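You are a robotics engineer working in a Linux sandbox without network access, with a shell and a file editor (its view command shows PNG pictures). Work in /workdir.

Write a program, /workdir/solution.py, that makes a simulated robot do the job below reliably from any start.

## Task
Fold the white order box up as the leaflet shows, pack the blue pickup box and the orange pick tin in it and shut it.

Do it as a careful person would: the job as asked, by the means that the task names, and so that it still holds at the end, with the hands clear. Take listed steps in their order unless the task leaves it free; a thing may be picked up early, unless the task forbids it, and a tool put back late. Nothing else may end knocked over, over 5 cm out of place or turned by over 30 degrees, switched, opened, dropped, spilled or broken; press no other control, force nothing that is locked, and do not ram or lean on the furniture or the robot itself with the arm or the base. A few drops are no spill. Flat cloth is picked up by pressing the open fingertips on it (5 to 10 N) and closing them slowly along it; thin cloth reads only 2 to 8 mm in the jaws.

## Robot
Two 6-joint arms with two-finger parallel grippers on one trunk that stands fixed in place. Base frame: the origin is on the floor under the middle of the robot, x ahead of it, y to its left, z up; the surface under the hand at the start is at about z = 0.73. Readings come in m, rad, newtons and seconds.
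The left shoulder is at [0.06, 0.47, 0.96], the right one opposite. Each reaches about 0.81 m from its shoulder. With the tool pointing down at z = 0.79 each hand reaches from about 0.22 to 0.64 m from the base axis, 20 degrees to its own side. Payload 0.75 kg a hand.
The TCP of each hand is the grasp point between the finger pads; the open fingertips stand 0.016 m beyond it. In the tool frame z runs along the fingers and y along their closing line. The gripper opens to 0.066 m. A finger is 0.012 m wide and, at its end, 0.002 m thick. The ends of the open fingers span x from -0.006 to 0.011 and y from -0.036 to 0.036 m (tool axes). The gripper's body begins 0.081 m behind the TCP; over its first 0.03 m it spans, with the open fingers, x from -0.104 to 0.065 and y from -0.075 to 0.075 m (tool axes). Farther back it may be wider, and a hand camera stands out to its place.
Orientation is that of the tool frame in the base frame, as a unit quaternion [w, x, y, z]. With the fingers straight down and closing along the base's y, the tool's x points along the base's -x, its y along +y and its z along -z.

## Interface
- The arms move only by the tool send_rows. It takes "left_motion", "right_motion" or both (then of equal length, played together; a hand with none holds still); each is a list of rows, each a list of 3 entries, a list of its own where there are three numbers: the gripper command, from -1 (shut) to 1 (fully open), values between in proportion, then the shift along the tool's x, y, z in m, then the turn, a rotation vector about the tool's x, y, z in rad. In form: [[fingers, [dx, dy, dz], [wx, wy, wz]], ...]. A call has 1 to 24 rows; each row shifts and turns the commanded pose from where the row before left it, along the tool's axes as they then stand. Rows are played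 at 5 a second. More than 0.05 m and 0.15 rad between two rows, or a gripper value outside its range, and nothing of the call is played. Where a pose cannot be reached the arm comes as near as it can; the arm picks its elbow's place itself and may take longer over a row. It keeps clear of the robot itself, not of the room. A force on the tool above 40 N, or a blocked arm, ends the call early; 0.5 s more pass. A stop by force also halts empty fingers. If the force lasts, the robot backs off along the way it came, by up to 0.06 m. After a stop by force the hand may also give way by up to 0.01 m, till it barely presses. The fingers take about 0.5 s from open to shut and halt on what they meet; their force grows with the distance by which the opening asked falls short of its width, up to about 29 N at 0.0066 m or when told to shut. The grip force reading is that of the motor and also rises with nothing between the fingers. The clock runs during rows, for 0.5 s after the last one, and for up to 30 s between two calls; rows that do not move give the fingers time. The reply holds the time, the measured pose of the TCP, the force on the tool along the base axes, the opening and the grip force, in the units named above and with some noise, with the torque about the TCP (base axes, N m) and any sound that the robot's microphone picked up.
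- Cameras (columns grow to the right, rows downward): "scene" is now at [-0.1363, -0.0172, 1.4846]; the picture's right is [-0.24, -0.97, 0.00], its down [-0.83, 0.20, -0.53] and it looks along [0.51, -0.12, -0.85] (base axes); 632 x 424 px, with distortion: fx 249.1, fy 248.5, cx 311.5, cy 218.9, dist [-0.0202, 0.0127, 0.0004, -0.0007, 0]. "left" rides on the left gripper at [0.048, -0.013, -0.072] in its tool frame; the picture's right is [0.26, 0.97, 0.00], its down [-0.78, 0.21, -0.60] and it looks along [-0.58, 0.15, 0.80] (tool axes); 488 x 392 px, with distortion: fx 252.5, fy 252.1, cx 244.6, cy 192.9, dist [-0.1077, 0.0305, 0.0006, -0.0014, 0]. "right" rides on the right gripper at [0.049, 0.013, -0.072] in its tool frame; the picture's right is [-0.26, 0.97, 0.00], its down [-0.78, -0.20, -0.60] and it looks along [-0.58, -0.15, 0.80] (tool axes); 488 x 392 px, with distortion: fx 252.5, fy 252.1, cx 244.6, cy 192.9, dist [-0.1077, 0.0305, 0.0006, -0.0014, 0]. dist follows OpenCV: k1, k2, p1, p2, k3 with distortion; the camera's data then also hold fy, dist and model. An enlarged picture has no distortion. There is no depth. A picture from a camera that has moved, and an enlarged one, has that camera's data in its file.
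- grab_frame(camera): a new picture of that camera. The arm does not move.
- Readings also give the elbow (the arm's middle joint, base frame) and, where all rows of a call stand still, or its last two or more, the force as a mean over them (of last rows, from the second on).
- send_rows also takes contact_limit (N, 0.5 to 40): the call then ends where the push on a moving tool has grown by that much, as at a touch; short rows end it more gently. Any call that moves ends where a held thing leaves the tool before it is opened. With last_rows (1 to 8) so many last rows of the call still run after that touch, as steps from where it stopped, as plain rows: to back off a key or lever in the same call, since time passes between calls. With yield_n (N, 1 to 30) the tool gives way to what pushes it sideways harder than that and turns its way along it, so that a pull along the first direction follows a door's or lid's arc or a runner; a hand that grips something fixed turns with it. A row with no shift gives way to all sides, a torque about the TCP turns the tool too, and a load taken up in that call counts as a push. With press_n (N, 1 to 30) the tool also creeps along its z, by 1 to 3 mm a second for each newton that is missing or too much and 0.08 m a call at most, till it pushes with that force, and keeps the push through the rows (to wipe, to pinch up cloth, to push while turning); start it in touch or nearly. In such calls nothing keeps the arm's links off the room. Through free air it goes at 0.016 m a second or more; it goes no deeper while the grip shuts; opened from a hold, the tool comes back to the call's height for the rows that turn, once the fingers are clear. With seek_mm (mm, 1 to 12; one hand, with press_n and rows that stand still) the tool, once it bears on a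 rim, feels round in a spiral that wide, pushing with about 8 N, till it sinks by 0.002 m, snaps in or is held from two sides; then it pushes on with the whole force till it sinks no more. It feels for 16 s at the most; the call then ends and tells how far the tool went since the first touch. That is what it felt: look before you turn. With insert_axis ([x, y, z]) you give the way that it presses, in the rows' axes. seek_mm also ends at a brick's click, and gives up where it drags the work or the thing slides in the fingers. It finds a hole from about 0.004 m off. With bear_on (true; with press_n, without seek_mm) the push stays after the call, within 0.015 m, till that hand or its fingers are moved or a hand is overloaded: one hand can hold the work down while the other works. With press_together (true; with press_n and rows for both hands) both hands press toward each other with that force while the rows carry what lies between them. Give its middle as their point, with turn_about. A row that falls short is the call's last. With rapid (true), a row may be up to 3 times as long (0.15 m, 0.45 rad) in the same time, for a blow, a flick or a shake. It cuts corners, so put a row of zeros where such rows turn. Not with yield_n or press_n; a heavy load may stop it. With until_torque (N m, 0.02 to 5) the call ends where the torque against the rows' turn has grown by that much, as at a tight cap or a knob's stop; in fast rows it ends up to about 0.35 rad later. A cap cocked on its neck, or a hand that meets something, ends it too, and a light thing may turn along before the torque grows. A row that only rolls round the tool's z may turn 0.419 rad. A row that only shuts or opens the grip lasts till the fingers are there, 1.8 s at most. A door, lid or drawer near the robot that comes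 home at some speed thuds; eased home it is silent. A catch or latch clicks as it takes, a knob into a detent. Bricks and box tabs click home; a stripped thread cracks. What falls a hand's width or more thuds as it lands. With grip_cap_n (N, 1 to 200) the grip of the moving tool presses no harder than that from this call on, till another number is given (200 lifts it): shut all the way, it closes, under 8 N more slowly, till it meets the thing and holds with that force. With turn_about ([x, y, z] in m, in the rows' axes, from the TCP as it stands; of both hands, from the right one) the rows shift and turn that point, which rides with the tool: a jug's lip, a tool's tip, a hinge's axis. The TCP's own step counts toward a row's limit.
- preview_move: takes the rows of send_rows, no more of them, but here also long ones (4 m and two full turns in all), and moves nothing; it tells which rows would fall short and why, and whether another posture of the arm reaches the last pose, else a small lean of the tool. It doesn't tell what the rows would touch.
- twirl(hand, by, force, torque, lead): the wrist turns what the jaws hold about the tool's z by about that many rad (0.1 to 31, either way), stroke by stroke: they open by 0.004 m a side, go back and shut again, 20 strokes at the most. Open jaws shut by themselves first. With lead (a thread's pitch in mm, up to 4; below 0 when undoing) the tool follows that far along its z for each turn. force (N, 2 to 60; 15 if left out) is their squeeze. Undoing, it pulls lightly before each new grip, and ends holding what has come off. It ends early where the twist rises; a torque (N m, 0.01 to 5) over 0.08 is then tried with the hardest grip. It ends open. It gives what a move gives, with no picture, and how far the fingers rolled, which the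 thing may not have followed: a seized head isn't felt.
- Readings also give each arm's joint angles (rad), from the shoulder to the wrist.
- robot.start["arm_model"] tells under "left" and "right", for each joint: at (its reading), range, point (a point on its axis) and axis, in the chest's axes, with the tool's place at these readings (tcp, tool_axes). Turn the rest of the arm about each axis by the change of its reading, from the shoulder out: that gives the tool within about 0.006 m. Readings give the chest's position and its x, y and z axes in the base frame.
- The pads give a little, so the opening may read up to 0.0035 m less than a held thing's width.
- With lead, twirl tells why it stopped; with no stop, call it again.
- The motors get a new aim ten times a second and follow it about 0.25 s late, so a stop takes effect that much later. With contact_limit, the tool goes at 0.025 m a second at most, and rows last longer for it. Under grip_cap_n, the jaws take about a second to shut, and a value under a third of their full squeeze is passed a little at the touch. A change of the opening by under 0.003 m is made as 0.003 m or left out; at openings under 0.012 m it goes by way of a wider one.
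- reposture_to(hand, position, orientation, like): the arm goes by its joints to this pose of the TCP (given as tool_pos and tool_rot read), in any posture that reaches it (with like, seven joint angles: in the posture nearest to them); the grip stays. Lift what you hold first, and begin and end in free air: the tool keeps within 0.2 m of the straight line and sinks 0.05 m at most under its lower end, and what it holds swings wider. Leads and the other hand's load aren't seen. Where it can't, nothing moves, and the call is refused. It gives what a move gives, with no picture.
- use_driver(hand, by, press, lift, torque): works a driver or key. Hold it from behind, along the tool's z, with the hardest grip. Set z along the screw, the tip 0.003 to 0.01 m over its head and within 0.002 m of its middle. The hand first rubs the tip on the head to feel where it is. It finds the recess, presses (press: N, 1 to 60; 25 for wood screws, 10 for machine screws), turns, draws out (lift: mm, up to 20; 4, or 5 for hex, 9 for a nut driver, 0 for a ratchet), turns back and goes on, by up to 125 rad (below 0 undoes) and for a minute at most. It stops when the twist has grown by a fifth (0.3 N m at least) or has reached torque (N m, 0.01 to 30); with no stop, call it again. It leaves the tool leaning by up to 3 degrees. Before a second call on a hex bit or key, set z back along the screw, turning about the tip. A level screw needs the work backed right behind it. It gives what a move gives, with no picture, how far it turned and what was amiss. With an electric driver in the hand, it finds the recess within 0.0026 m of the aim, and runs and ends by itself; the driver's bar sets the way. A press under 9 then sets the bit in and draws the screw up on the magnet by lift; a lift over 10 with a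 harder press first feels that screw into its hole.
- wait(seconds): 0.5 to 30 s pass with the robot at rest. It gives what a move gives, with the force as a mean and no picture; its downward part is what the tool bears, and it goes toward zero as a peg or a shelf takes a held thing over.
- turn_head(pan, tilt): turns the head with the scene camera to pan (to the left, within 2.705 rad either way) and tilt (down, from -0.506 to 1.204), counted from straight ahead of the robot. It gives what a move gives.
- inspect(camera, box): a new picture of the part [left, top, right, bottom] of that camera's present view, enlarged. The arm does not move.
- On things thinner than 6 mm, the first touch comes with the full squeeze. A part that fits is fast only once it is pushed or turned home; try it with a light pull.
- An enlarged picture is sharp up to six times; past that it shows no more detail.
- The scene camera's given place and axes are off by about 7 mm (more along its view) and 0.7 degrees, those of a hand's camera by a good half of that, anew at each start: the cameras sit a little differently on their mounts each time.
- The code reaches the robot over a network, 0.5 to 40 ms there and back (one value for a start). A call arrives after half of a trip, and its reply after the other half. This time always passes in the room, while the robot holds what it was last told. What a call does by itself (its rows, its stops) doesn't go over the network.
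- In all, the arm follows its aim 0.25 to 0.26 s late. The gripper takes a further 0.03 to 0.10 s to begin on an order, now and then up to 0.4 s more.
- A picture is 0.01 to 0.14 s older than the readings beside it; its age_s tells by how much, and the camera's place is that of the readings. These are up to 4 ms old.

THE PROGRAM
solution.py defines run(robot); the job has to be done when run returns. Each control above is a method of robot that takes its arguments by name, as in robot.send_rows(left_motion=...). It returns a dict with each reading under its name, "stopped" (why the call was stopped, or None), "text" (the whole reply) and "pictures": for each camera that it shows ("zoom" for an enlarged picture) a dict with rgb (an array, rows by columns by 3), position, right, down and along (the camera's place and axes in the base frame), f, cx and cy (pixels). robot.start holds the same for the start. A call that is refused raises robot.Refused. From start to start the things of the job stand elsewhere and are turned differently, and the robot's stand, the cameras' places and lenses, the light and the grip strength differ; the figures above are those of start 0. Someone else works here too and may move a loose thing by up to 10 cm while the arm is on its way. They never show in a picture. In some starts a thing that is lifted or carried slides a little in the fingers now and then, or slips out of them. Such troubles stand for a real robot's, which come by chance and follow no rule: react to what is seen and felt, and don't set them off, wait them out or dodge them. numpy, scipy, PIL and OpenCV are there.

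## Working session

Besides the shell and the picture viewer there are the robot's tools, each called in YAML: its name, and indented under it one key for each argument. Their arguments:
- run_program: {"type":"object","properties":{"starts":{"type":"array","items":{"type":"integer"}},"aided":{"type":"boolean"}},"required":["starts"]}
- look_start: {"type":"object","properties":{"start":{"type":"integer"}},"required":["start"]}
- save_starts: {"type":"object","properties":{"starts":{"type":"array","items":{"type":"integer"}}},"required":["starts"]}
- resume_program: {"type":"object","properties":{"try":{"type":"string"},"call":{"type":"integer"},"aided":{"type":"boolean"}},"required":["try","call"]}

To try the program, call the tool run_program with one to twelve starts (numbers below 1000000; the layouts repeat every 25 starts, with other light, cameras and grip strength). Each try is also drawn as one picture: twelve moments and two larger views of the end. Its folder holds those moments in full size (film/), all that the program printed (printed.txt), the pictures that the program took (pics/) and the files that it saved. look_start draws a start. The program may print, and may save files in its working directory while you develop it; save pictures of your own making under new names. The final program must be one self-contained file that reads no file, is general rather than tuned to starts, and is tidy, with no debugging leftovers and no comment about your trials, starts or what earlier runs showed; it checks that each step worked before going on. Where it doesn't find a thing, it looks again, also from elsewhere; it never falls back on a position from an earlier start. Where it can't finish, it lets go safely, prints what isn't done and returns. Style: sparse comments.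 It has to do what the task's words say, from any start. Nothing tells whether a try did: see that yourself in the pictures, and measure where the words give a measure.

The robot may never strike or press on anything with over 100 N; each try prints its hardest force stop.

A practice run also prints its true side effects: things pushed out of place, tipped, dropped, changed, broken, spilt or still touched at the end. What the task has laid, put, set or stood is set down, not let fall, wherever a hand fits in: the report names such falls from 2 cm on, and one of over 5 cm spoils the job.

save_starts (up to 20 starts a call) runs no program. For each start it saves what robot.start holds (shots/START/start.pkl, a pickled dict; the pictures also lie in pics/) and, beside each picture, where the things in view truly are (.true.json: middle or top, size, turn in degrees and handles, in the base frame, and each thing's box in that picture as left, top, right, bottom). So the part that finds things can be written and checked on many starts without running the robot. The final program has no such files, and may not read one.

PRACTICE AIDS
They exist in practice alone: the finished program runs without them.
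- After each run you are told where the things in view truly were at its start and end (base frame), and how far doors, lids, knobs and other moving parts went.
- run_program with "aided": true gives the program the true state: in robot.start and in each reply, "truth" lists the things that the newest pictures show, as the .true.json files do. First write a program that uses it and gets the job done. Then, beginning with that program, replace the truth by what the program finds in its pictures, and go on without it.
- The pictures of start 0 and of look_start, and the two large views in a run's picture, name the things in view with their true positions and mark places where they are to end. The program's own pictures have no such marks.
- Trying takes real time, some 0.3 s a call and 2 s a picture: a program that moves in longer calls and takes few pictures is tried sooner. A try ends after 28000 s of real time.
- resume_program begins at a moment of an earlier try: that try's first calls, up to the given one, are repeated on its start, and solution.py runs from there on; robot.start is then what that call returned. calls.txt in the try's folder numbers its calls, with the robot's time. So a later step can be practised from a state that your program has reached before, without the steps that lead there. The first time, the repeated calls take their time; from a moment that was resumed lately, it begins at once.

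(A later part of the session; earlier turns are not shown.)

```bash
cd /workdir && cat src/f_lid.py
```

```text
# The back wall's and the lid's angles while the box is held by its flat flap.
HUNG = 51, 52


class Lid(Tray):
    """Steps 6 to 8 of the leaflet."""

    def on_flap(self, box, flap, w=0.0, r=12):
        """Jaws on the faces of the lid's flap, leaning toward the left arm."""
        way = np.array([0, cos(flap), sin(flap)])
        p, L = box.lid(*([0, 183.2, 0] + r * way))
        return Pose(p, L @ frame(sin(25) * X - cos(25) * way, np.cross(way, X)), w)

    def on_front(self, box, tilt=0, w=0.0):
        """Jaws on the faces of the front wall, with the tray tipped on that wall's foot."""
        Q, foot = rotv(box.B @ X * tilt * DEG), box.at(0, -100)
        return Pose(foot + Q @ (box.at(-40, -95, 24) - foot), Q @ frame(box.B @ [sin(25), 0, -cos(25)], box.B @ Y), w)

    def take_card(self, arm, pose, what):
        self.go(arm, *[pose.but(w=w) for w in (JAWS, 0.04, 0.02)], step=0.02, grip_cap_n=200)
        if not 0.001 < self.grip(arm, pose) < 0.005:
            raise Failed(f'the {what} was not gripped')

    def look_lid(self, *more):
        return self.look({name: self.box.angles[name] for name in ('back wall', 'lid', *more)})

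    def take_flap(self):
        """Grip the flap; the hand's pitch is kept where the wrist is at ease, and flap and lid give way to it."""
        back, lid, flap = (self.box.angles[name] for name in ('back wall', 'lid', 'lid flap'))
        pitch = np.clip(back + lid + flap, 104, 140)
        wide = self.on_flap(self.box, pitch - back - lid, JAWS)
        self.travel(self.left, wide.back(0.05), max(wide.back(0.05).p[2], self.box.lid(0, 228)[0][2]))
        self.take_card(self.left, wide, 'flap')
        self.box = self.box.bent(*HUNG) if flap < 20 else self.box
        self.box = self.box.but({'lid flap': pitch - self.box.angles['back wall'] - self.box.angles['lid']})
        self.go(self.left, self.on_flap(self.box, self.box.angles['lid flap']), step=0.015)

    def carry(self, goal, r=12):
        """Swing the box round by its flap, and let go of it."""
        arm, flap = self.left, self.box.angles['lid flap']
        self.go(arm, *[self.on_flap(b, flap, r=r) for b in self.box.stages(goal, 16)], free=True)
        self.box = Box(goal.c, goal.yaw, self.box.angles)
        self.release(arm, arm.aim, 0.05)
        self.go(arm, arm.aim.back(0.05), arm.aim.back(0.05).up(max(0, self.box.lid(0, 215)[0][2] - arm.aim.back(0.05).p[2])))
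        self.box = self.box.bent(42, 47)

    def take_wall(self, hold, thick):
        arm = self.right
        self.travel(arm, hold.but(w=0.04).up(0.05))
        self.go(arm, hold.but(w=0.04), free=True, step=0.015)
        self.go(arm, hold.but(w=0.03), hold.but(w=0.015), grip_cap_n=200)
        if not 0.4 * thick < self.grip(arm, hold) < thick + 0.004:
            raise Failed('a wall was not gripped')

    def drag(self, goal):
        """Slide the box by the wall that faces the right arm; a long way round it goes by its flap."""
        if abs(goal.yaw - self.box.yaw) > 30 * DEG and self.box.angles['lid'] > 30:
            self.take_flap()
            return self.carry(goal)
        arm, front = self.right, self.box.yaw > -45 * DEG
        grips = [((u, -95, 25), frame([sin(lean), 0, -cos(lean)], Y)) for u, lean in ((-15, 5), (-40, 25))] if front else [((91.5, 0, 26), frame(-Z, X))]
        way = max(([Pose(b.at(*spot), b.B @ hand, 0.0) for b in self.box.stages(goal, 8)] for spot, hand in grips), key=arm.room)
        self.take_wall(way[0], 0.009 if front else 0.003)
        self.go(arm, *way, way[-1], free=True)
        self.release(arm, arm.aim, 0.03)
        self.go(arm, arm.aim.up(0.05))
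        self.box = Box(goal.c, goal.yaw, self.box.angles)

    def raise_lid(self, goal):
        """Stand the back wall and the lid up, and turn the box to the goal by the flap."""
        box, arm, other = self.box, self.left, self.right
        names = 'back wall', 'lid', 'lid flap'  #D

        def at(back, lid, flap=0, r=12):
            return self.on_flap(box.bent(back, lid), flap, r=r)
        hold, flat = self.on_front(box), box.lid(0, 195)[0][2] < TABLE + 0.06
        back, lid = (13, 7) if flat else (box.angles['back wall'], box.angles['lid'])
        take = (at(10, 0).but(p=box.at(0, 327, 84)) if flat else at(back, lid)).but(w=JAWS)
        self.travel(arm, take.back(0.06), max(TABLE + 0.09, take.back(0.06).p[2]))
        self.take_wall(hold, 0.009)
        if flat:
            # Tipping the tray lifts the flap to the other hand.
            self.go(other, *[self.on_front(box, t) for t in (3, 6, 10, 14, 14)])
        self.take_card(arm, take.but(p=take.p + (other.tip - other.aim.p) @ box.B @ Y * box.B @ Y), 'flap')
        self.say('gripped', *names)  #D
        self.move({arm: [arm.aim.toward(at(back, lid), t) for t in (0.25, 0.5, 0.75, 1, 1)], other: [self.on_front(box, t) for t in (10 * flat, 6 * flat, 3 * flat, 0, -2)]})
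        box = Box(box.at(0, (other.tip - other.aim.p) @ box.B @ Y / MM), box.yaw, box.angles)
        self.go(arm, *[at(b, c, 0, 14 + b / 12) for b, c in np.linspace((back, lid), (92, 18), 11)[1:]], at(92, 25, 0, 21))
        self.say('A', *names)  #D
        self.go(arm, *[at(92 - 50 * t, 25 + 65 * t, -20 * t, 21 - 12 * t) for t in np.linspace(0.15, 1, 7)])
        self.box = box.bent(80, 40)
        for _ in range(3):
            seen = self.look({'back wall': 44, 'lid': 86, 'lid flap': -18})
            if seen.angles['lid'] > 80:
                break
            self.go(arm, *[arm.aim.but(p=arm.aim.p + np.clip(seen.bent(42, 90).lid(0, 183.2)[0] - seen.lid(0, 183.2)[0], -0.015, 0.015))] * 2)
        r = (arm.tip - seen.lid(0, 183.2)[0]) @ -arm.R[:, 2] / cos(25) / MM
        self.say('r', round(r))  #D
        r = np.clip(r, -10, 30)
        self.go(arm, at(46, 68, 0, r), at(*HUNG, 0, r), free=True)
        self.go(other, hold)
        self.release(other, hold, 0.03)
        self.go(other, hold.but(w=0.03).up(0.04), other.finger(box.at(0, -200, 80), 26).but(w=0.03))
        self.park(other)
        self.box = box.bent(*HUNG)
        self.carry(goal, r)

    def on_wing(self, box, s, angle, w=0.0):
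        """Jaws on the faces of a wing, from its upper end."""
        way = np.array([s * cos(angle), 0, sin(angle)])
        p, L = box.lid(*([87.3 * s, 140, 0] + 17 * way))
        return Pose(p, L @ frame(-cos(62) * way - sin(62) * Y, np.cross(way, Y)), w)

    def round_wing(self, box, s, u, n, w, push=(0, 0)):
        """Jaws across the lid's edge: their middle so far out from the wing's crease and off the lid."""
        p, L = box.lid((87.3 + u) * s, 125, n)
        return Pose(p, L @ frame([-s * cos(20), -sin(20), 0], s * Z), w * MM, -L @ [s * push[0], 0, push[1]])

    def wrap(self, box, s):
        """While the other hand holds the lid, slide the jaws over its edge and pinch the wing flat on it."""
        arm, other = self.hands(-s)
        self.travel(arm, self.round_wing(box, s, 65, 10, 42).up(0.04))
        self.go(arm, self.round_wing(box, s, 55, 10, 42), free=True)
        hold, bent = other.aim.but(F=0 * Z), box.angles[SIDE[s] + ' lid wing'] > 40
        # The front fingertip stays on the wing's face: taken by its edge, the wing would prop the jaws open.
        self.against(arm, [self.round_wing(box, s, u, n, w, (push * bent, 0)) for u, n, w, push in (
            (28, 10, 42, 0), (16, 10, 42, 0), (6, 10, 42, 1), (-3, 10, 42, 2), (-6, 11, 34, 2), (-7, 11, 32, 2), (-8, 11, 30, 3),
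            (-13, 10, 26, 3), (-19, 8, 21, 3), (-25, 5, 15, 3), (-28, 2, 0, 1), (-28, 1, 0, 0))], other, hold)
        if not 0.001 < self.grip(arm, arm.aim) < 0.012:
            raise Failed(f'a wing was not pinched flat (jaws at {arm.opening:.4f})')
        self.say('pinched', SIDE[s] + ' lid wing')  #D

    def unwrap(self, box, s):
        self.go(self.hands(-s)[0], *[self.round_wing(box, s, *at) for at in ((-28, 7, 20), (-28, 14, 42), *[(-26, 22, 64)] * 3, (58, 22, 64))])

    def fold_wing(self, s):
        """Roll a wing in by its faces and pinch it flat, while the other hand holds the lid's far edge."""
        box, arm, name = self.box, self.hands(-s)[0], SIDE[s] + ' lid wing'
        names = 'back wall', 'lid', name  #D
        wide = self.on_wing(box, s, box.angles[name], JAWS)
        self.travel(arm, wide.back(0.055), wide.back(0.07).p[2])
        self.take_card(arm, wide, 'wing')
        box = box.bent(box.angles['back wall'], 98 - box.angles['back wall'])
        self.go(arm, self.on_wing(box, s, box.angles[name]))
        self.say('taken', *names)  #D
        self.wrap(box, -s)
        self.go(arm, *[self.on_wing(box, s, t) for t in np.linspace(box.angles[name], 142, 12)], self.on_wing(box, s, 142))
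        self.say('rolled', *names)  #D
        self.go(arm, *[self.on_wing(box, s, t) for t in np.linspace(130, 70, 6)])
        self.release(arm, arm.aim, 0.03)
        above = arm.aim.back(0.045)
        self.go(arm, above, above.but(R=self.on_wing(box, s, 10).R))
        self.wrap(box.but({name: 68}), s)
        self.unwrap(box, s)
        self.unwrap(box, -s)

    def fold_flap(self):
        """Fold the flap in while the other hand holds the lid by a wing."""
        arm, other = self.left, self.right
        self.take_flap()
        self.wrap(self.box, 1)
        start, box = self.box.angles['lid flap'], self.box.bent(41, 50)
        for way in (np.linspace(start + 15, start + 25, 3), np.r_[np.linspace(start + 33, 116, 9), 116], np.linspace(105, 52, 5)):
            self.move({arm: [self.on_flap(box, t) for t in way], other: [self.round_wing(box, 1, -28, 1, 0)]})
            self.say('folded', 'back wall', 'lid', 'lid flap')  #D
        self.unwrap(box, 1)
        self.park(other)
        self.box = box.but({'lid flap': 52})

    def shut(self):
        """One hand brings the lid down and backs the box; the other tucks the flap in."""
        box, left, right = self.box, self.left, self.right
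        stop = right.finger(box.at(0, -104, 28), 50, box.B @ Y)
        names = 'back wall', 'lid', 'left lid wing', 'right lid wing', 'lid flap'  #D

        def behind(v, push=0):
            across = box.B @ [0, -sin(48), cos(48)]
            return Pose(box.at(0, v, 32) + across * JAWS / 2, frame(box.B @ [0, -cos(48), -sin(48)], -across), JAWS, -push * box.B @ Y, Y * JAWS / 2)

        def tuck(gape, s, tilt, push=0, press=0):
            """One fingertip on the lid, so far from its crease; the other hangs over the flap."""
            p, L = box.bent(88, 92 - gape).lid(0, s, -HALF)
            across = L @ [0, cos(tilt), sin(tilt)]
            return Pose(p + across * JAWS / 2, frame(L @ [0, -sin(tilt), cos(tilt)], across), JAWS, -push * L @ Y - press * Z)
        self.move({left: left.route(behind(260), TABLE + 0.09), right: right.route(stop.back(0.015), TABLE + 0.09)}, free=True)
        self.go(right, stop, step=0.008)
        self.against(left, [behind(v, 0 if v > 190 else 4) for v in (220, 195, 180, 165, 150, 135, 120, 110, 102, 97, 97)], right, stop)
        self.say('lowered', *names)  #D
        over = tuck(32, 155, 32)
        self.go(right, stop.back(0.05), tuck(32, 240, 38).up(0.02), tuck(32, 200, 34).up(0.04), over.up(0.04), over.up(0.018), free=True)
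        self.go(right, over, tuck(22, 155, 22), step=0.012)
        for way in ([(21, 140, 20, 1), (20, 132, 18, 4), (19, 124, 17, 7)], [(18, 118, 16, 8), (17, 117, 16, 8)],
                    [(gape, 117, 16, 8, 2) for gape in (14, 12, 10)],
                    [(10, 121, 16, 3, 2), (10, 127, 16, 0, 2), (10, 134, 16, -1.5, 2), (10, 140, 16, -1.5, 2)], [(9, 140, 8, -1, 2), (7, 140, 0, 0, 3)]):
            self.move({right: [tuck(*step) for step in way], left: [behind(97 + 4 * (step[3] < 1), max(step[3], 0)) for step in way]})
            self.say('tuck', way[-1][0], *names)  #D
        self.go(left, behind(150).up(0.06))
        self.go(right, tuck(3, 140, -4, 0, 4), tuck(0, 140, -7, 0, 6), *[tuck(0, 140, -7, 0, 16)] * 2)
        self.go(right, tuck(0, 140, -7), tuck(0, 140, -7).up(0.08))
```

```bash
cd /workdir && cat src/g_job.py; cat dev/aid.py
```

```text
ROLLED = {'front wall': 89.5, 'wall top': 81, 'inner wall': 98, 'left side': 88.6, 'right side': 88.6,
          'left front ear': 89.6, 'right front ear': 89.6}
# Where the box has to lie for both hands to reach their work, the slack in that, and how it is brought there.
FOR_SIDES = Box((0.435, 0.12), 12 * DEG), (9, 15, 3.5), Tray.shift, ([(0, 290), (0, 230), (30, 170), (40, 120)], [(0, -170), (-40, -170), (0, -125)])
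FOR_TRAY = Box((0.392, 0.11), -3 * DEG), (9, 15, 3.5), Tray.shift, ([(0, 290), (0, 200)], [(0, -175), (0, -20)])
FOR_LID = Box((0.402, 0.1), -4 * DEG), (16, 22, 6), Lid.drag
FOR_WINGS = Box((0.328, 0.01), -89 * DEG), (13, 13, 4.5), Lid.drag
FOR_SHUTTING = Box((0.372, 0.04), -5 * DEG), (22, 20, 8), Lid.drag


class Job(Lid):
    def grasp(self, item, place):
        """The poses to take an item and to set it down that suit the arm best."""
        arm, grips = self.right, []
        for lean, flip, again in itertools.product((0, 10, -10, 20, -20, 30, -30), (0, 180), (90, 270)):
            hand = frame([sin(lean), 0, -cos(lean)], Y)
            take = Pose(place[:3] + Z * (0.005 + 0.005 * abs(sin(lean))), rotv(Z * (place[3] + flip * DEG)) @ hand)
            put = Pose(self.box.at(*item.spot, 3) + Z * (take.p - place[:3]), self.box.B @ rotv(Z * again * DEG) @ hand, 0.0)
            way = [take.up(0.08).toward(put.up(0.08), t) for t in np.linspace(0, 1, 8)]
            swing = np.linalg.norm(logr(take.R.T @ put.R))
            grips.append((min(arm.room([take, *way, put]), 0.4) - 0.002 * abs(lean) - 0.03 * swing, take, put))
        return max(grips, key=lambda grip: grip[0])[1:]

    def pack(self, item, place):
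        arm, views, (take, _) = self.right, [], self.grasp(item, place)
        for aside in ((0.04, 0, 0), (0.06, 0.04, -0.01), (0.03, -0.045, -0.02)):
            self.travel(arm, take.but(p=take.p + take.R @ aside).up(0.07))
            views.append(self.shoot(arm))
            seen = item.find(views + [self.zoom(place[None, :3], 0.12)], place[:2], 0.05)
            self.keep('goods', (list(views), item.name, seen))  #D
            if seen is not None:
                break
        else:
            raise Failed(f'the {item.name} is not where it was seen')
        self.spotted(item, place, seen)  #D
        take, put = self.grasp(item, seen)
        self.travel(arm, take.up(0.04), TABLE + 0.05)
        self.go(arm, take, free=True, step=0.015)
        if abs(self.grip(arm, take, 12) - item.size[1]) > 0.006:
            raise Failed(f'the {item.name} was not gripped')
        way = [take.but(w=0).toward(put, t) for t in np.linspace(0, 1, 12)]
        apart = [np.abs(self.box.B.T @ (pose.p - self.box.c))[:2].max() for pose in way]
        self.go(arm, *[pose.up(TABLE + np.interp(d, (0.17, 0.21), (0.075, 0.05)) - pose.p[2]) for pose, d in zip(way, apart)], put.up(0.025), free=True)
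        if abs(arm.opening - item.size[1]) > 0.006:
            raise Failed(f'the {item.name} slipped from the fingers')
        self.go(arm, put.up(-0.003), put.up(-0.003), step=0.006)
        self.release(arm, put, min(item.size[1] + 0.016, JAWS))
        self.go(arm, arm.aim.up(0.09))

    def clear(self):
        """Let go of everything and lift the hands."""
        for arm in self.arms:
            arm.bias = np.zeros(6)
        here = {arm: Pose(arm.tip, arm.R, min(JAWS, arm.opening + 0.016)) for arm in self.arms if not arm.parked()}
        for ways in ({arm: [pose] * 5 for arm, pose in here.items()},
                     {arm: [pose.back(0.03).up(0.01), pose.back(0.04).up(0.06)] for arm, pose in here.items() if pose.p[2] < 1.0}):
            with contextlib.suppress(Failed, self.robot.Refused):
                self.move(ways, grip_cap_n=200, anyway=True)
        for arm in here:
            pose = arm.tcp(arm.q - arm.offset)
            with contextlib.suppress(self.robot.Refused):
                self.take(self.robot.reposture_to(hand=arm.name, position=pose.p.tolist(), orientation=np.roll(Rot.from_matrix(pose.R).as_quat(), 1).tolist()))
                arm.settle(arm.aim.w)
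                arm.command = pose

    def attempt(self, step, *more):
        try:
            step(*more)
        except (Failed, self.robot.Refused) as trouble:
            print('starting over:', str(trouble)[:160])
            self.trace(trouble)  #D
            self.clear()
        self.park()

    def bring(self, goal, slack, step, *more):
        """Have the box at the goal, within the slack (mm, mm, degrees)."""
        for ease in (1, 1, 1, 1.25, 1.5, 2):
            if (np.abs(np.r_[(self.box.c - goal.c)[:2] / MM, (self.box.yaw - goal.yaw) / DEG]) / slack < ease).all():
                return
            self.attempt(step, self, goal, *more)
            self.look_lid() if self.fixed else self.look()
        raise Failed('the box could not be brought into reach')

    def until(self, wanted, place, step, *more):
        """Do a step till its creases are seen to stand as wanted: the least and the usual angle of each."""
        for _ in range(4):
            self.bring(*place)
            self.attempt(step, *more)
            self.look({**{name: self.box.angles[name] for name in ('back wall', 'lid') if self.fixed}, **{name: usual for name, (_, usual) in wanted.items()}})
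            if all(self.box.angles[name] >= least for name, (least, _) in wanted.items()):
                return
        raise Failed('not folded: ' + ', '.join(wanted))

    def survey(self):
        self.park()
        for _ in range(3):
            self.box = self.find_blank()
            self.bring(*FOR_SIDES)
            self.attempt(self.calibrate)
            if self.calibrated:
                return self.look()
        raise Failed('the cameras could not be calibrated')

    def make_sides(self):
        for step, angles in ((self.pry, (4.5, 8)), (self.sweep, (66, 70))):
            for s in (1, -1):
                self.until({SIDE[s] + ' side': angles}, FOR_SIDES, step, s)

    def make_ears(self):
        for e, s in itertools.product((1, -1), repeat=2):
            self.until({f'{SIDE[s]} {END[e]} ear': (78, 88)}, FOR_TRAY, self.ear, s, e)

    def make_front(self):
        self.clicks = 0
        for _ in range(4):
            self.bring(*FOR_TRAY)
            self.attempt(self.roll)
            if self.clicks:
                self.box, self.fixed = self.box.but(ROLLED), (*ROLLED, 'left back ear', 'right back ear')
                return self.look()
            self.look(ROLLED)
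        raise Failed('the tabs of the front wall did not click in')

    def make_lid(self):
        self.until({'back wall': (30, 44), 'lid': (40, 52)}, FOR_LID, self.raise_lid, FOR_WINGS[0])

    def make_wings(self):
        for s in (-1, 1):
            self.until({SIDE[s] + ' lid wing': (88, 98)}, FOR_WINGS, self.fold_wing, s)

    def make_flap(self):
        def fold_and_carry():
            self.fold_flap()
            self.carry(FOR_SHUTTING[0])
        self.until({'lid flap': (48, 57)}, FOR_WINGS, fold_and_carry)
        self.bring(*FOR_SHUTTING)

    def fill(self):
        for item in GOODS:
            for left in range(5, -1, -1):
                place = self.find(item)
                self.park()
                self.look_lid()
                off = np.linalg.norm((place[:3] - self.box.at(*item.spot))[:2])
                if off < (0.022 if left > 2 else 0.04):
                    break
                if not left:
                    raise Failed(f'the {item.name} is not packed')
                self.attempt(self.pack, item, place)

    def close(self):
        self.until({'back wall': (82, 88), 'lid': (87, 93), 'lid flap': (60, 86)}, FOR_SHUTTING, self.shut)

    def work(self):
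        for stage in (self.survey, self.make_sides, self.make_ears, self.make_front, self.make_lid, self.make_wings, self.make_flap, self.fill, self.close):
            if self.begin(stage): continue  #D
            stage()


def run(robot):
    job = Job(robot)
    try:
        job.work()
    except (Failed, robot.Refused) as trouble:
        print('Not done:', str(trouble)[:200])
        job.trace(trouble)  #D
        job.clear()
    finally:  #D
        job.save()  #D



import pickle, time, traceback
np.set_printoptions(precision=3, suppress=True, linewidth=200)
USE_TRUTH = True
RESUME = STOP = None
class Truth:
    def __init__(s, start):
        s.T = {}; s.fresh = set(); s.yaw = 0; s.c = None; s.add(start)
    def add(s, r):
        if 'truth' not in r: return
        T = {t['name'].replace('white order box ', ''): t for t in r['truth']}
        s.T.update(T); s.fresh = set(T)
        pts = [(T[k][f], uv) for k, f, uv in (('inside', 'top', (0, 0)), ('white order box', 'centre', (0, -1.7)), ('left side', 'pivot', (-91.5, -1.7)),
               ('right side', 'pivot', (91.5, -1.7)), ('front wall', 'pivot', (0, -98.3)), ('back wall', 'pivot', (0, 94.9))) if k in T]
        if not pts: return
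        P, Q = np.array([p[:2] for p, _ in pts]), np.array([q for _, q in pts]) / 1000
        s.z = np.mean([p[2] for p, _ in pts]) + 0.0015
        yaws = [T[k]['yaw'] * DEG for k in ('inside', 'white order box') if k in T]
        a = yaws[0] if yaws else s.yaw
        if np.ptp(Q, axis=0).max() > 0.09:
            p, q = P - P.mean(0), Q - Q.mean(0)
            b = np.arctan2((q[:, 0] * p[:, 1] - q[:, 1] * p[:, 0]).sum(), (p * q).sum())
            a = b if not yaws or abs(a - b) < 0.6 * DEG else a
        s.yaw, s.c = a, np.r_[(P - Q @ rotv(Z * a)[:2, :2].T).mean(0), TABLE]
    def box(s):
        return Box(s.c, s.yaw, {k: v['now'] for k, v in s.T.items() if 'now' in v})
class Spy:
    def __init__(s, robot, T): s.robot, s.T, s.start, s.Refused, s.calls, s.time = robot, T, robot.start, robot.Refused, 0, 0
    def __getattr__(s, k):
        def f(**kw):
            r = getattr(s.robot, k)(**kw); s.T.add(r); s.calls += 1; s.time = r.get('time_s', s.time)
            for l in r.get('text', '').splitlines():
                if 'heard' in l: print('  ', l[:80])
            return r
        return f
SHORT = {n: ''.join(w[0] for w in n.split()).upper() for n in NAMES}
Plain = Job
class Job(Plain):
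    def __init__(s, robot):
        s.T = Truth(robot.start); s.log = []; s.states = {}; s.moves = []; s.mock = type(robot).__name__ == 'Mock'; s.line = ''
        spy = Spy(robot, s.T)
        if RESUME: spy.start = dict(spy.start, pictures={c: spy.grab_frame(camera=c)['pictures'][c] for c in ('scene', 'left', 'right')})
        if RESUME and 'left_tool_pos' not in spy.start: spy.start = {**spy.wait(seconds=0.5), 'pictures': spy.start['pictures']}
        super().__init__(spy)
    def keep(s, tag, data): s.log.append((tag, data, s.T.box() if s.T.c is not None else None, set(s.T.fresh), dict(s.T.T)))
    def say(s, tag, *things):
        names = [t for t in things if isinstance(t, str) and t in PANELS]
        if names and s.T.c is not None: s.robot.grab_frame(camera='scene')
        t = [(f"{SHORT[t]}{s.T.T[t]['now']:.0f}" if t in s.T.fresh else '?') if isinstance(t, str) and t in PANELS else t for t in things]
        print(f' {tag}', *t, 'w%.0f/%.0f' % (s.left.opening * 1000, s.right.opening * 1000), end=';')
    def trace(s, e):
        print('  at', s.robot.calls, [f'{x.name}:{x.lineno}' for x in traceback.extract_tb(e.__traceback__)][1:])
        if not s.mock:
            for c in ('left', 'right'): s.robot.grab_frame(camera=c)
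            if hasattr(s, 'box'): s.zoom(np.vstack(corners(s.box)))
    def take(s, reply):
        r = super().take(reply); f = [x for x in traceback.extract_stack() if x.name not in ('take', 'play', 'move', 'go', 'against', 'travel', 'both')][-1]
        s.moves.append((s.robot.calls, f'{f.name}:{f.lineno}', reply.get('stopped'), [(a.tip, a.R, a.opening, a.squeeze, a.aim.p, a.aim.R, a.aim.w, a.push()) for a in s.arms], dict(vars(s.box)) if hasattr(s, 'box') else None))
        return r
    def begin(s, stage):
        global RESUME
        if isinstance(RESUME, list): RESUME = min(RESUME, key=lambda st: np.abs(st['arms'][0]['q'] - st['arms'][0]['offset'] - s.left.q).sum() + np.abs(st['arms'][1]['q'] - st['arms'][1]['offset'] - s.right.q).sum())
        if RESUME:
            if stage.__name__ != RESUME['stage']: return True
            s.restore(RESUME); RESUME = None
        s.states[stage.__name__] = s.state(stage.__name__)
        if stage.__name__ == STOP: raise Failed('stop')
    def restore(s, st):
        s.box = Box(*st['box']); s.fix, s.fixed, s.calibrated, s.gauge = st['fix'], st['fixed'] and (*ROLLED, 'left back ear', 'right back ear'), True, st['gauge']; s.robot.calls += st['calls']; s.T.T = st['T']; s.T.c, s.T.yaw = st['Tc']
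        for a, v, (gp, gR, tp, tR, hid) in zip(s.arms, st['arms'], st['cameras']):
            vars(a).update({k: Pose(**x) if isinstance(x, dict) else x for k, x in v.items()})
            c = s.cameras[a]; c.given = c.given.seen_from(gp, gR); c.true = c.given.seen_from(tp, tR); c.true.hidden = hid
        vars(s).update(st.get('more', {}))
    def state(s, stage):
        if not s.calibrated: return None
        return copy.deepcopy(dict(stage=stage, calls=s.robot.calls, box=(s.box.c, s.box.yaw, s.box.angles), fix=s.fix, fixed=s.fixed, gauge=getattr(s, 'gauge', (np.eye(3), 0, 0, 0)), T=s.T.T, Tc=(s.T.c, s.T.yaw),
            arms=[{k: vars(x) if isinstance(x, Pose) else x for k, x in vars(a).items()} for a in s.arms],
            cameras=[(c.given.p, c.given.R, c.true.p, c.true.R, c.true.hidden) for c in s.cameras.values()]))
    def save(s):
        def plain(x):
            if isinstance(x, View): return dict(kind='view', K=x.K, p=x.p, R=x.R, rgb=cv2.imencode('.jpg', x.rgb[..., ::-1], [cv2.IMWRITE_JPEG_QUALITY, 97, cv2.IMWRITE_JPEG_SAMPLING_FACTOR, cv2.IMWRITE_JPEG_SAMPLING_FACTOR_444])[1], hidden=cv2.imencode('.png', x.hidden)[1])
            if isinstance(x, Box): return dict(kind='box', c=x.c, yaw=x.yaw, angles=x.angles)
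            if isinstance(x, Arm): return x.name
            return type(x)(map(plain, x)) if isinstance(x, (list, tuple)) else x
        pickle.dump(plain(s.log), open('log.pkl', 'wb')); pickle.dump((s.states, s.moves), open('state.pkl', 'wb'))
    def find_blank(s):
        if s.mock: return s.T.box()
        b = super().find_blank(); s.show('found', b, ()); return b
    def calibrate(s):
        if s.mock: s.calibrated = True; return
        super().calibrate(); b = s.box; s.show('calibrated', b, ())
        if s.T.c is not None: t = s.T.box(); s.gauge = rotv(Z * (b.yaw - t.yaw)), t.c, b.c, b.yaw - t.yaw
    def true(s):
        t = s.T.box(); R, a, b, turn = getattr(s, 'gauge', (np.eye(3), 0, 0, 0))
        return Box(b + R @ (t.c - a), t.yaw + turn, t.angles)
    def show(s, tag, b, names):
        text = f"\n[{s.robot.calls}] {tag}{b.c[0]*1000:.0f} {b.c[1]*1000:.0f} {b.yaw/DEG:.0f} " + ' '.join(f'{SHORT[n]}{b.angles[n]:.0f}' for n in names)
        if s.T.c is not None:
            t = s.true(); e = np.r_[(b.c - t.c)[:2] * 1000, (b.yaw - t.yaw) / DEG]
            if np.abs(e * [1, 1, 2]).max() > 3: text += ' ERR %.0f %.0f %.1f' % tuple(e)
            text += ''.join(f' !{SHORT[n]}{t.angles[n]:.0f}{b.angles[n]-t.angles[n]:+.0f}' for n in NAMES if n in s.T.fresh and abs(b.angles[n] - t.angles[n]) > (3.5 if n in names else 9))
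        print(text, end=';')
    def look(s, changes=None):
        changes = changes or {}
        if s.mock: s.box = s.box.but(changes); return s.box
        was = s.box
        try: super().look(changes)
        except Failed:
            print(' LOST', end='')
            if not (USE_TRUTH and s.T.c is not None): raise
        finally: s.keep('look', (s.views, was, changes, s.fixed if s.calibrated else NAMES, s.robot.calls))
        s.show('', s.box, changes)
        if min(s.shares) < 0.6: print(s.shares, end='')
        if USE_TRUTH and s.fixed and s.T.c is not None:
            t = s.true(); s.box = Box(t.c, t.yaw, {**s.box.angles, **{n: t.angles[n] for n in s.T.fresh if n in PANELS}})
        return s.box
    def truth_of(s, item):
        t = s.T.T[item.name]; R, a, b, turn = getattr(s, 'gauge', (np.eye(3), 0, 0, 0))
        return np.r_[b + R @ (np.array(t['centre']) - a) - Z * item.size[2] / 2, t['yaw'] * DEG + turn]
    def spotted(s, item, *places):
        print(f'\n[{s.robot.calls}]', item.name[:4], getattr(item, 'scores', ''), end=' ')
        for p in places:
            e = p - s.truth_of(item) if s.T.c is not None else p
            print('%.0f %.0f %.0f %.0f' % (*e[:3] * 1000, (e[3] / DEG + 90) % 180 - 90), end=' | ')
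    def find(s, item):
        if s.mock:
            if hasattr(item, 'done'): return np.r_[s.box.at(*item.spot), 0]
            item.done = True; item.find = lambda *a: s.truth_of(item); return s.truth_of(item)
        try: p = super().find(item)
        except Failed:
            print(' NOT FOUND', item.scores, end='')
            if not (USE_TRUTH and s.T.c is not None): raise
            p = s.truth_of(item)
        s.spotted(item, p); return p
```

```bash
cd /workdir && cat src/c_see.py src/c_see2.py
```

```text
class View:
    """A picture without distortion, its camera, and the pixels where the robot hides the view."""

    def __init__(self, picture):
        self.K = np.array([[picture['f'], 0, picture['cx']], [0, picture.get('fy', picture['f']), picture['cy']], [0, 0, 1]])
        self.p = np.array(picture['position'], float)
        self.R = Rot.from_matrix(np.column_stack([picture[k] for k in ('right', 'down', 'along')])).as_matrix()
        rgb = np.ascontiguousarray(picture['rgb'])
        self.rgb = rgb if picture.get('dist') is None else cv2.undistort(rgb, self.K, np.array(picture['dist']))
        self.log = np.log(cv2.GaussianBlur(self.rgb.astype(np.float32), (0, 0), 0.7) + 8)
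        self.size = self.rgb.shape[:2]
        self.hidden = np.zeros(self.size, np.uint8)

    def seen_from(self, p, R):
        view = copy.copy(self)
        view.p, view.R = p, R
        return view

    def nudged(self, by):
        return self.seen_from(self.p + by[:3], rotv(by[3:]) @ self.R)

    def project(self, P):
        d = (P - self.p) @ self.R
        return d[..., :2] / np.maximum(d[..., 2:], 0.01) * self.K[[0, 1], [0, 1]] + self.K[:2, 2], d[..., 2]

    def cover(self, mask, points):
        xy = np.clip(self.project(points)[0], -4000, 4000)
        return cv2.fillConvexPoly(mask, cv2.convexHull(np.int32(xy * 8)), 1, shift=3)


def sample(image, xy, how=cv2.INTER_LINEAR, outside=0):
    xy = xy.astype(np.float32)
    return cv2.remap(image, xy[..., 0], xy[..., 1], how, borderValue=outside)


def draw(view, box):
    """Which panel each pixel shows and how near, the side of each panel that the camera sees, and the panels' axes."""
    R, t = folded = fold(box.angles)
    axes = box.B @ R
    facing = np.sign(np.einsum('ij,ij->i', view.p - box.c - t @ box.B.T * MM, axes[:, :, 2]))
    label, near = np.full(view.size, -1, np.int16), np.zeros(view.size, np.float32)
    for i, name in enumerate(NAMES):
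        P = box.place(np.full(len(PANELS[name][3]), i), [(u, v, HALF * facing[i]) for u, v in PANELS[name][3]], folded)
        depth, ahead = (P - view.p) @ view.R[:, 2] - 0.02, []
        for a, b, da, db in zip(P, np.roll(P, -1, 0), depth, np.roll(depth, -1)):
            ahead += [a] * int(da > 0) + [a + (b - a) * da / (da - db) for _ in range(int(da * db < 0))]
        if len(ahead) < 3:
            continue
        xy = view.project(np.array(ahead))[0]
        (left, top), (right, bottom) = np.clip([xy.min(0) - 1, xy.max(0) + 2], 0, view.size[::-1]).astype(int)
        if right > left and bottom > top:
            part = np.s_[top:bottom, left:right]
            inside = cv2.fillPoly(np.zeros(label[part].shape, np.uint8), [np.int32((xy - [left, top]) * 8)], 1, shift=3)
            plane = axes[i, :, 2] @ view.R @ np.linalg.inv(view.K) / (axes[i, :, 2] @ (P[0] - view.p) + 1e-9)
            nearness = np.minimum(plane[0] * np.arange(left, right) + (plane[1] * np.arange(top, bottom) + plane[2])[:, None], 1 / max(depth.min(), 0.001))
            front = (inside > 0) & (nearness > near[part])
            label[part][front], near[part][front] = i, nearness[front]
    return label, near, facing, axes


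class Edges:
    """The box's edges that a view should show: free ones against the table, steps in shade, and the dark bands of cut edges."""

    def __init__(self, view, box):
        self.label, near, facing, axes = draw(view, box)
        folded, normals = fold(box.angles), axes[:, :, 2] * facing[:, None]
        sight = view.p - box.place(OWNER, POINTS, folded)
        band = np.einsum('ni,nij,nj->n', sight, axes[OWNER], np.cross(ALONG, Z)) / np.linalg.norm(sight, axis=1)
        band = CUT & (band > 0.6) & (view.p[2] - sight[:, 2] > TABLE + 0.012)
        points = POINTS + HALF * (facing[OWNER] * ~band)[:, None] * Z
        xy, depth = view.project(box.place(OWNER, points, folded))
        along = view.project(box.place(OWNER, points + ALONG, folded))[0] - xy
        length = np.linalg.norm(along, axis=1) + 1e-9
        out = along[:, ::-1] * [1, -1] * -(facing[OWNER] / length)[:, None]
        pixel = depth / view.K[0, 0] / MM
        gap = np.maximum(2.5, 2.0 / pixel)

        def at(image, way, outside=0):
            return sample(image, (xy + out * (gap * way)[:, None])[:, None], cv2.INTER_NEAREST, outside)[:, 0]
        inner, outer, farther = (at(self.label, way, -2) for way in (-1, 1, 2.2))
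        behind = 1 / np.maximum(at(near, 1), 1e-3) - depth
        bent = np.einsum('ij,ij->i', normals[OWNER], normals[outer]) < 0.8
        free = (outer == -1) & (farther == -1) & ~band
        keep = np.where(band, at(near, 0) * (depth - 0.008) < 1,
                        (inner == OWNER) & (free | (outer >= 0) & (behind > -0.004) & (bent | (behind > 0.012))))
        keep &= (depth > 0.03) & (length * pixel > 0.3) & (at(self.label, -2, -2) > -2) & (at(view.hidden, 0) == 0)
        self.view, self.owner, self.points, self.xy, self.out = view, OWNER[keep], points[keep], xy[keep], out[keep]
        self.free, self.band, self.pixel = free[keep], band[keep], pixel[keep]

    def contrast(self, steps):
        """How strong an edge there is so many pixels outside each point."""
        if not len(self.xy):
            return np.zeros((0, len(steps)))
        line, along = self.xy[:, None] + self.out[:, None] * steps[:, None], self.out[:, ::-1] * [1, -1]

        def tone(way):
            return sum(sample(self.view.log, line + (self.out * np.reshape(way, (-1, 1)) + along * b)[:, None]) for b in (-1.5, 0, 1.5)) / 3
        rise = tone(1) - tone(-1)
        strength = np.where(self.free[:, None], rise[..., 1] - 2 * rise[..., 0], np.abs(rise[..., 0]))
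        if self.band.any():
            a, b, c = (tone(way * (1.2 + 1.8 / self.pixel))[..., 2] for way in (-1, 0, 1))
            strength = np.where(self.band[:, None], 0.4 * (np.minimum(a, c) + (a + c) / 2) - 0.8 * b, strength)
        return strength

    def search(self, reach):
        """Move each point to the likeliest edge within reach (pixels)."""
        steps = np.arange(-reach - 1, reach + 1.01, 0.5)
        strength = self.contrast(steps)
        a, b, c = strength[:, :-2], strength[:, 1:-1], strength[:, 2:]
        merit = np.where((b >= a) & (b > c), np.tanh(b / 0.35) * np.exp(-0.5 * (steps[1:-1] / reach) ** 2), 0)
        k, rows = merit.argmax(1), np.arange(len(merit))
        a, b, c = a[rows, k], b[rows, k], c[rows, k]
        self.off = steps[k + 1] + np.clip(0.25 * (a - c) / np.minimum(a - 2 * b + c, -1e-6), -0.5, 0.5)
        self.found = self.xy + self.out * self.off[:, None]
        self.weight = np.clip((b - 0.05) / 0.2, 0, 1) * (merit[rows, k] > 0) * np.where(self.free | self.band, 1, 0.5)
        return self

    def miss(self, box, view, folded):
        return ((view.project(box.place(self.owner, self.points, folded))[0] - self.found) * self.out).sum(1)

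    def share(self):
        worth = np.where(self.free | self.band, 1, 0.25)
        return float(worth[(self.weight > 0.2) & (np.abs(self.off) < 1.5)].sum() / max(worth.sum(), 30))

    def support(self):
        """For each point, from -1 to 1, whether the picture has an edge there."""
        strength = self.contrast(np.arange(-2, 2.1)).max(1, initial=0)
        return np.where(self.free | self.band, np.tanh((strength - 0.14) / 0.1), 0.5 * np.tanh((strength - 0.07) / 0.07))


def fit(model, sigma, reaches):
    """Least squares on the edges. model(x) gives a box and its views; x is expected within sigma of zero."""
    def miss(x):
        box, views = model(x * sigma)
        folded = fold(box.angles)
        return np.concatenate([e.miss(box, view, folded) for e, view in zip(edges, views)])
    x, one = np.zeros(len(sigma)), np.eye(len(sigma))
    for reach in reaches:
        box, views = model(x * sigma)
        edges = [Edges(view, box).search(reach) for view in views]
        r, step = miss(x), 0 * x
        J = np.column_stack([(miss(x + d * 1e-3) - r) / 1e-3 for d in one])
        for _ in range(6):
            w = np.concatenate([e.weight for e in edges]) / (1 + ((r + J @ step) / (0.3 * reach)) ** 2) / reach ** 2
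            step = -np.linalg.solve(J.T @ (J * w[:, None]) + one, J.T @ (w * r) + x)
        x = x + step
    return x * sigma, edges


def find_fingers(view):
    """How far a hand camera truly sits from its given place; the view is in the tool's frame and shows the open fingers."""
    down, lines = np.linspace(2, 26, 13)[:, None], []
    for s in (1, -1):
        for start, way, steps, off in (((0, 33, 0), X, np.linspace(-3.5, 3.5, 6)[:, None], Z), ((-4.82, 33, 0), (-0.351, 0.094, -1), down, -X),
                                       ((4.82, 35.84, 0), (0.213, 0.395, -1), down, (1, 0.5, 0.6))):
            lines += [np.array([start + t * way, way, off]) * [1, s, 1] * MM for t in steps]
    P, along, off = np.transpose(lines, (1, 0, 2))
    xy = view.project(P)[0]
    out = (view.project(P + along)[0] - xy)[:, ::-1] * [1, -1]
    out *= np.sign(((view.project(P + off)[0] - xy) * out).sum(1, keepdims=True)) / np.linalg.norm(out, axis=1, keepdims=True)
    grey, best = cv2.GaussianBlur(view.rgb.astype(np.float32).mean(2), (0, 0), 0.7), np.zeros(3)
    for step, count, apart, image in ((1, 12, 2.5, np.log(grey + 8)), (0.25, 8, 1, grey / 300)):
        grid = best + np.array(list(itertools.product(np.arange(-count, count + 1), repeat=3))) * step * MM
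        xy = view.project(P - grid[:, None])[0]
        best = grid[np.tanh(sample(image, xy + apart * out) - sample(image, xy - apart * out)).sum(1).argmax()]
    return best


class Item:
    """A thing to pack: a block (mm), told from what lies round it by a hue, and its spot in the tray (mm)."""

    def __init__(self, name, size, hue, spot):
        self.name, self.size, self.hue, self.spot = name, np.array(size) * MM, np.float32(hue), spot

    def across(self, view, places, gap):
        """The hue inside and outside the four sides of the outline; a place is the middle of the foot and the yaw."""
        angle, half = places[:, 3:] + np.arange(4) * np.pi / 2, np.resize(self.size[:2], 4)[:, None] / 2
        out = np.stack([np.cos(angle), np.sin(angle), 0 * angle], -1)
        middle = places[:, None, :3] + out * half
        middle[((view.p - middle) * out).sum(-1) < 0] += self.size[2] * Z
        P = middle[:, :, None] + (np.cross(Z, out) * half[::-1])[:, :, None] * np.linspace(-0.7, 0.7, 5)[:, None]
        way = out[:, :, None] * (gap + view.project(P)[1][..., None] / view.K[0, 0])
        return np.array([sample(view.tint, view.project(P + t * way)[0].reshape(-1, 20, 2), outside=np.nan).reshape(-1, 4, 5) for t in (-2.5, -1, 1, 2.5)])

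    def sharpness(self, views, places, gap):
        steps = [(b - c) / (np.maximum(np.abs(a - d), np.abs(b - c)) + 0.03) for a, b, c, d in (self.across(view, places, gap) for view in views)]
        sides = np.nan_to_num(steps).mean(3)
        return sides.max(0).mean(1) + sides.max(0).min(1) + sides.mean((0, 2))

    def proof(self, views, place):
        """The share of the ground round the outline, on its worst side, that has less of the hue than nearly all within."""
        sides = []
        for view in views:
            inner, outer = np.split(self.across(view, place[None], 0.002)[:, 0], 2)
            sides.append((outer < np.percentile(np.nan_to_num(inner, nan=9), 12) - 0.01).mean((0, 2)))
        return (np.max(sides, 0).min() + np.max(sides, 0).mean()) / 2

    def find(self, views, middle, reach):
        """The item's place within reach of the middle, or None."""
        for view in views:
            view.tint = np.where(view.hidden, np.nan, view.log @ self.hue)
        xs, ys = (np.arange(m - r, m + r, 0.007) for m, r in zip(middle, np.resize(reach, 2)))
        layers = [np.array(list(itertools.product(xs, ys, [TABLE + 0.006], [yaw * DEG]))) for yaw in range(0, 180, 15)]
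        places, scores = np.vstack(layers), np.concatenate([self.sharpness(views, layer, 0.005) for layer in layers])
        steps, found = np.array(list(itertools.product((0, -1, 1), repeat=4))) * [1, 1, 1.5, 25], []
        for _ in range(16):
            place = places[scores.argmax()]
            scores[np.linalg.norm((places - place) * [1, 1, 0, 0.03], axis=1) < 0.02] = -9
            for gap in (4, 4, 3, 3, 2, 2, 2, 1.5, 1.5, 1, 1, 0.5):
                near = place + steps * gap * MM / 2
                near[:, 2] = np.clip(near[:, 2], TABLE - 0.002, TABLE + 0.012)
                place = near[self.sharpness(views, near, gap * MM).argmax()]
            found.append(place)
        proofs = np.array([self.proof(views, place) for place in found])
        best = (proofs + 0.4 * self.sharpness(views, np.array(found), 0.001)).argmax()
        self.scores = np.sort(proofs[[np.linalg.norm(p[:2] - found[best][:2]) > 0.04 for p in found]])[-1:].round(2), proofs[best].round(2)  #D
        return found[best] if proofs[best] > 0.74 else None


GOODS = Item('blue pickup box', (100, 52, 21), (-0.5, 0, 0.5), (-28, -15)), Item('orange pick tin', (59, 41, 17), (1, -1.35, 0.35), (38, -20))
```

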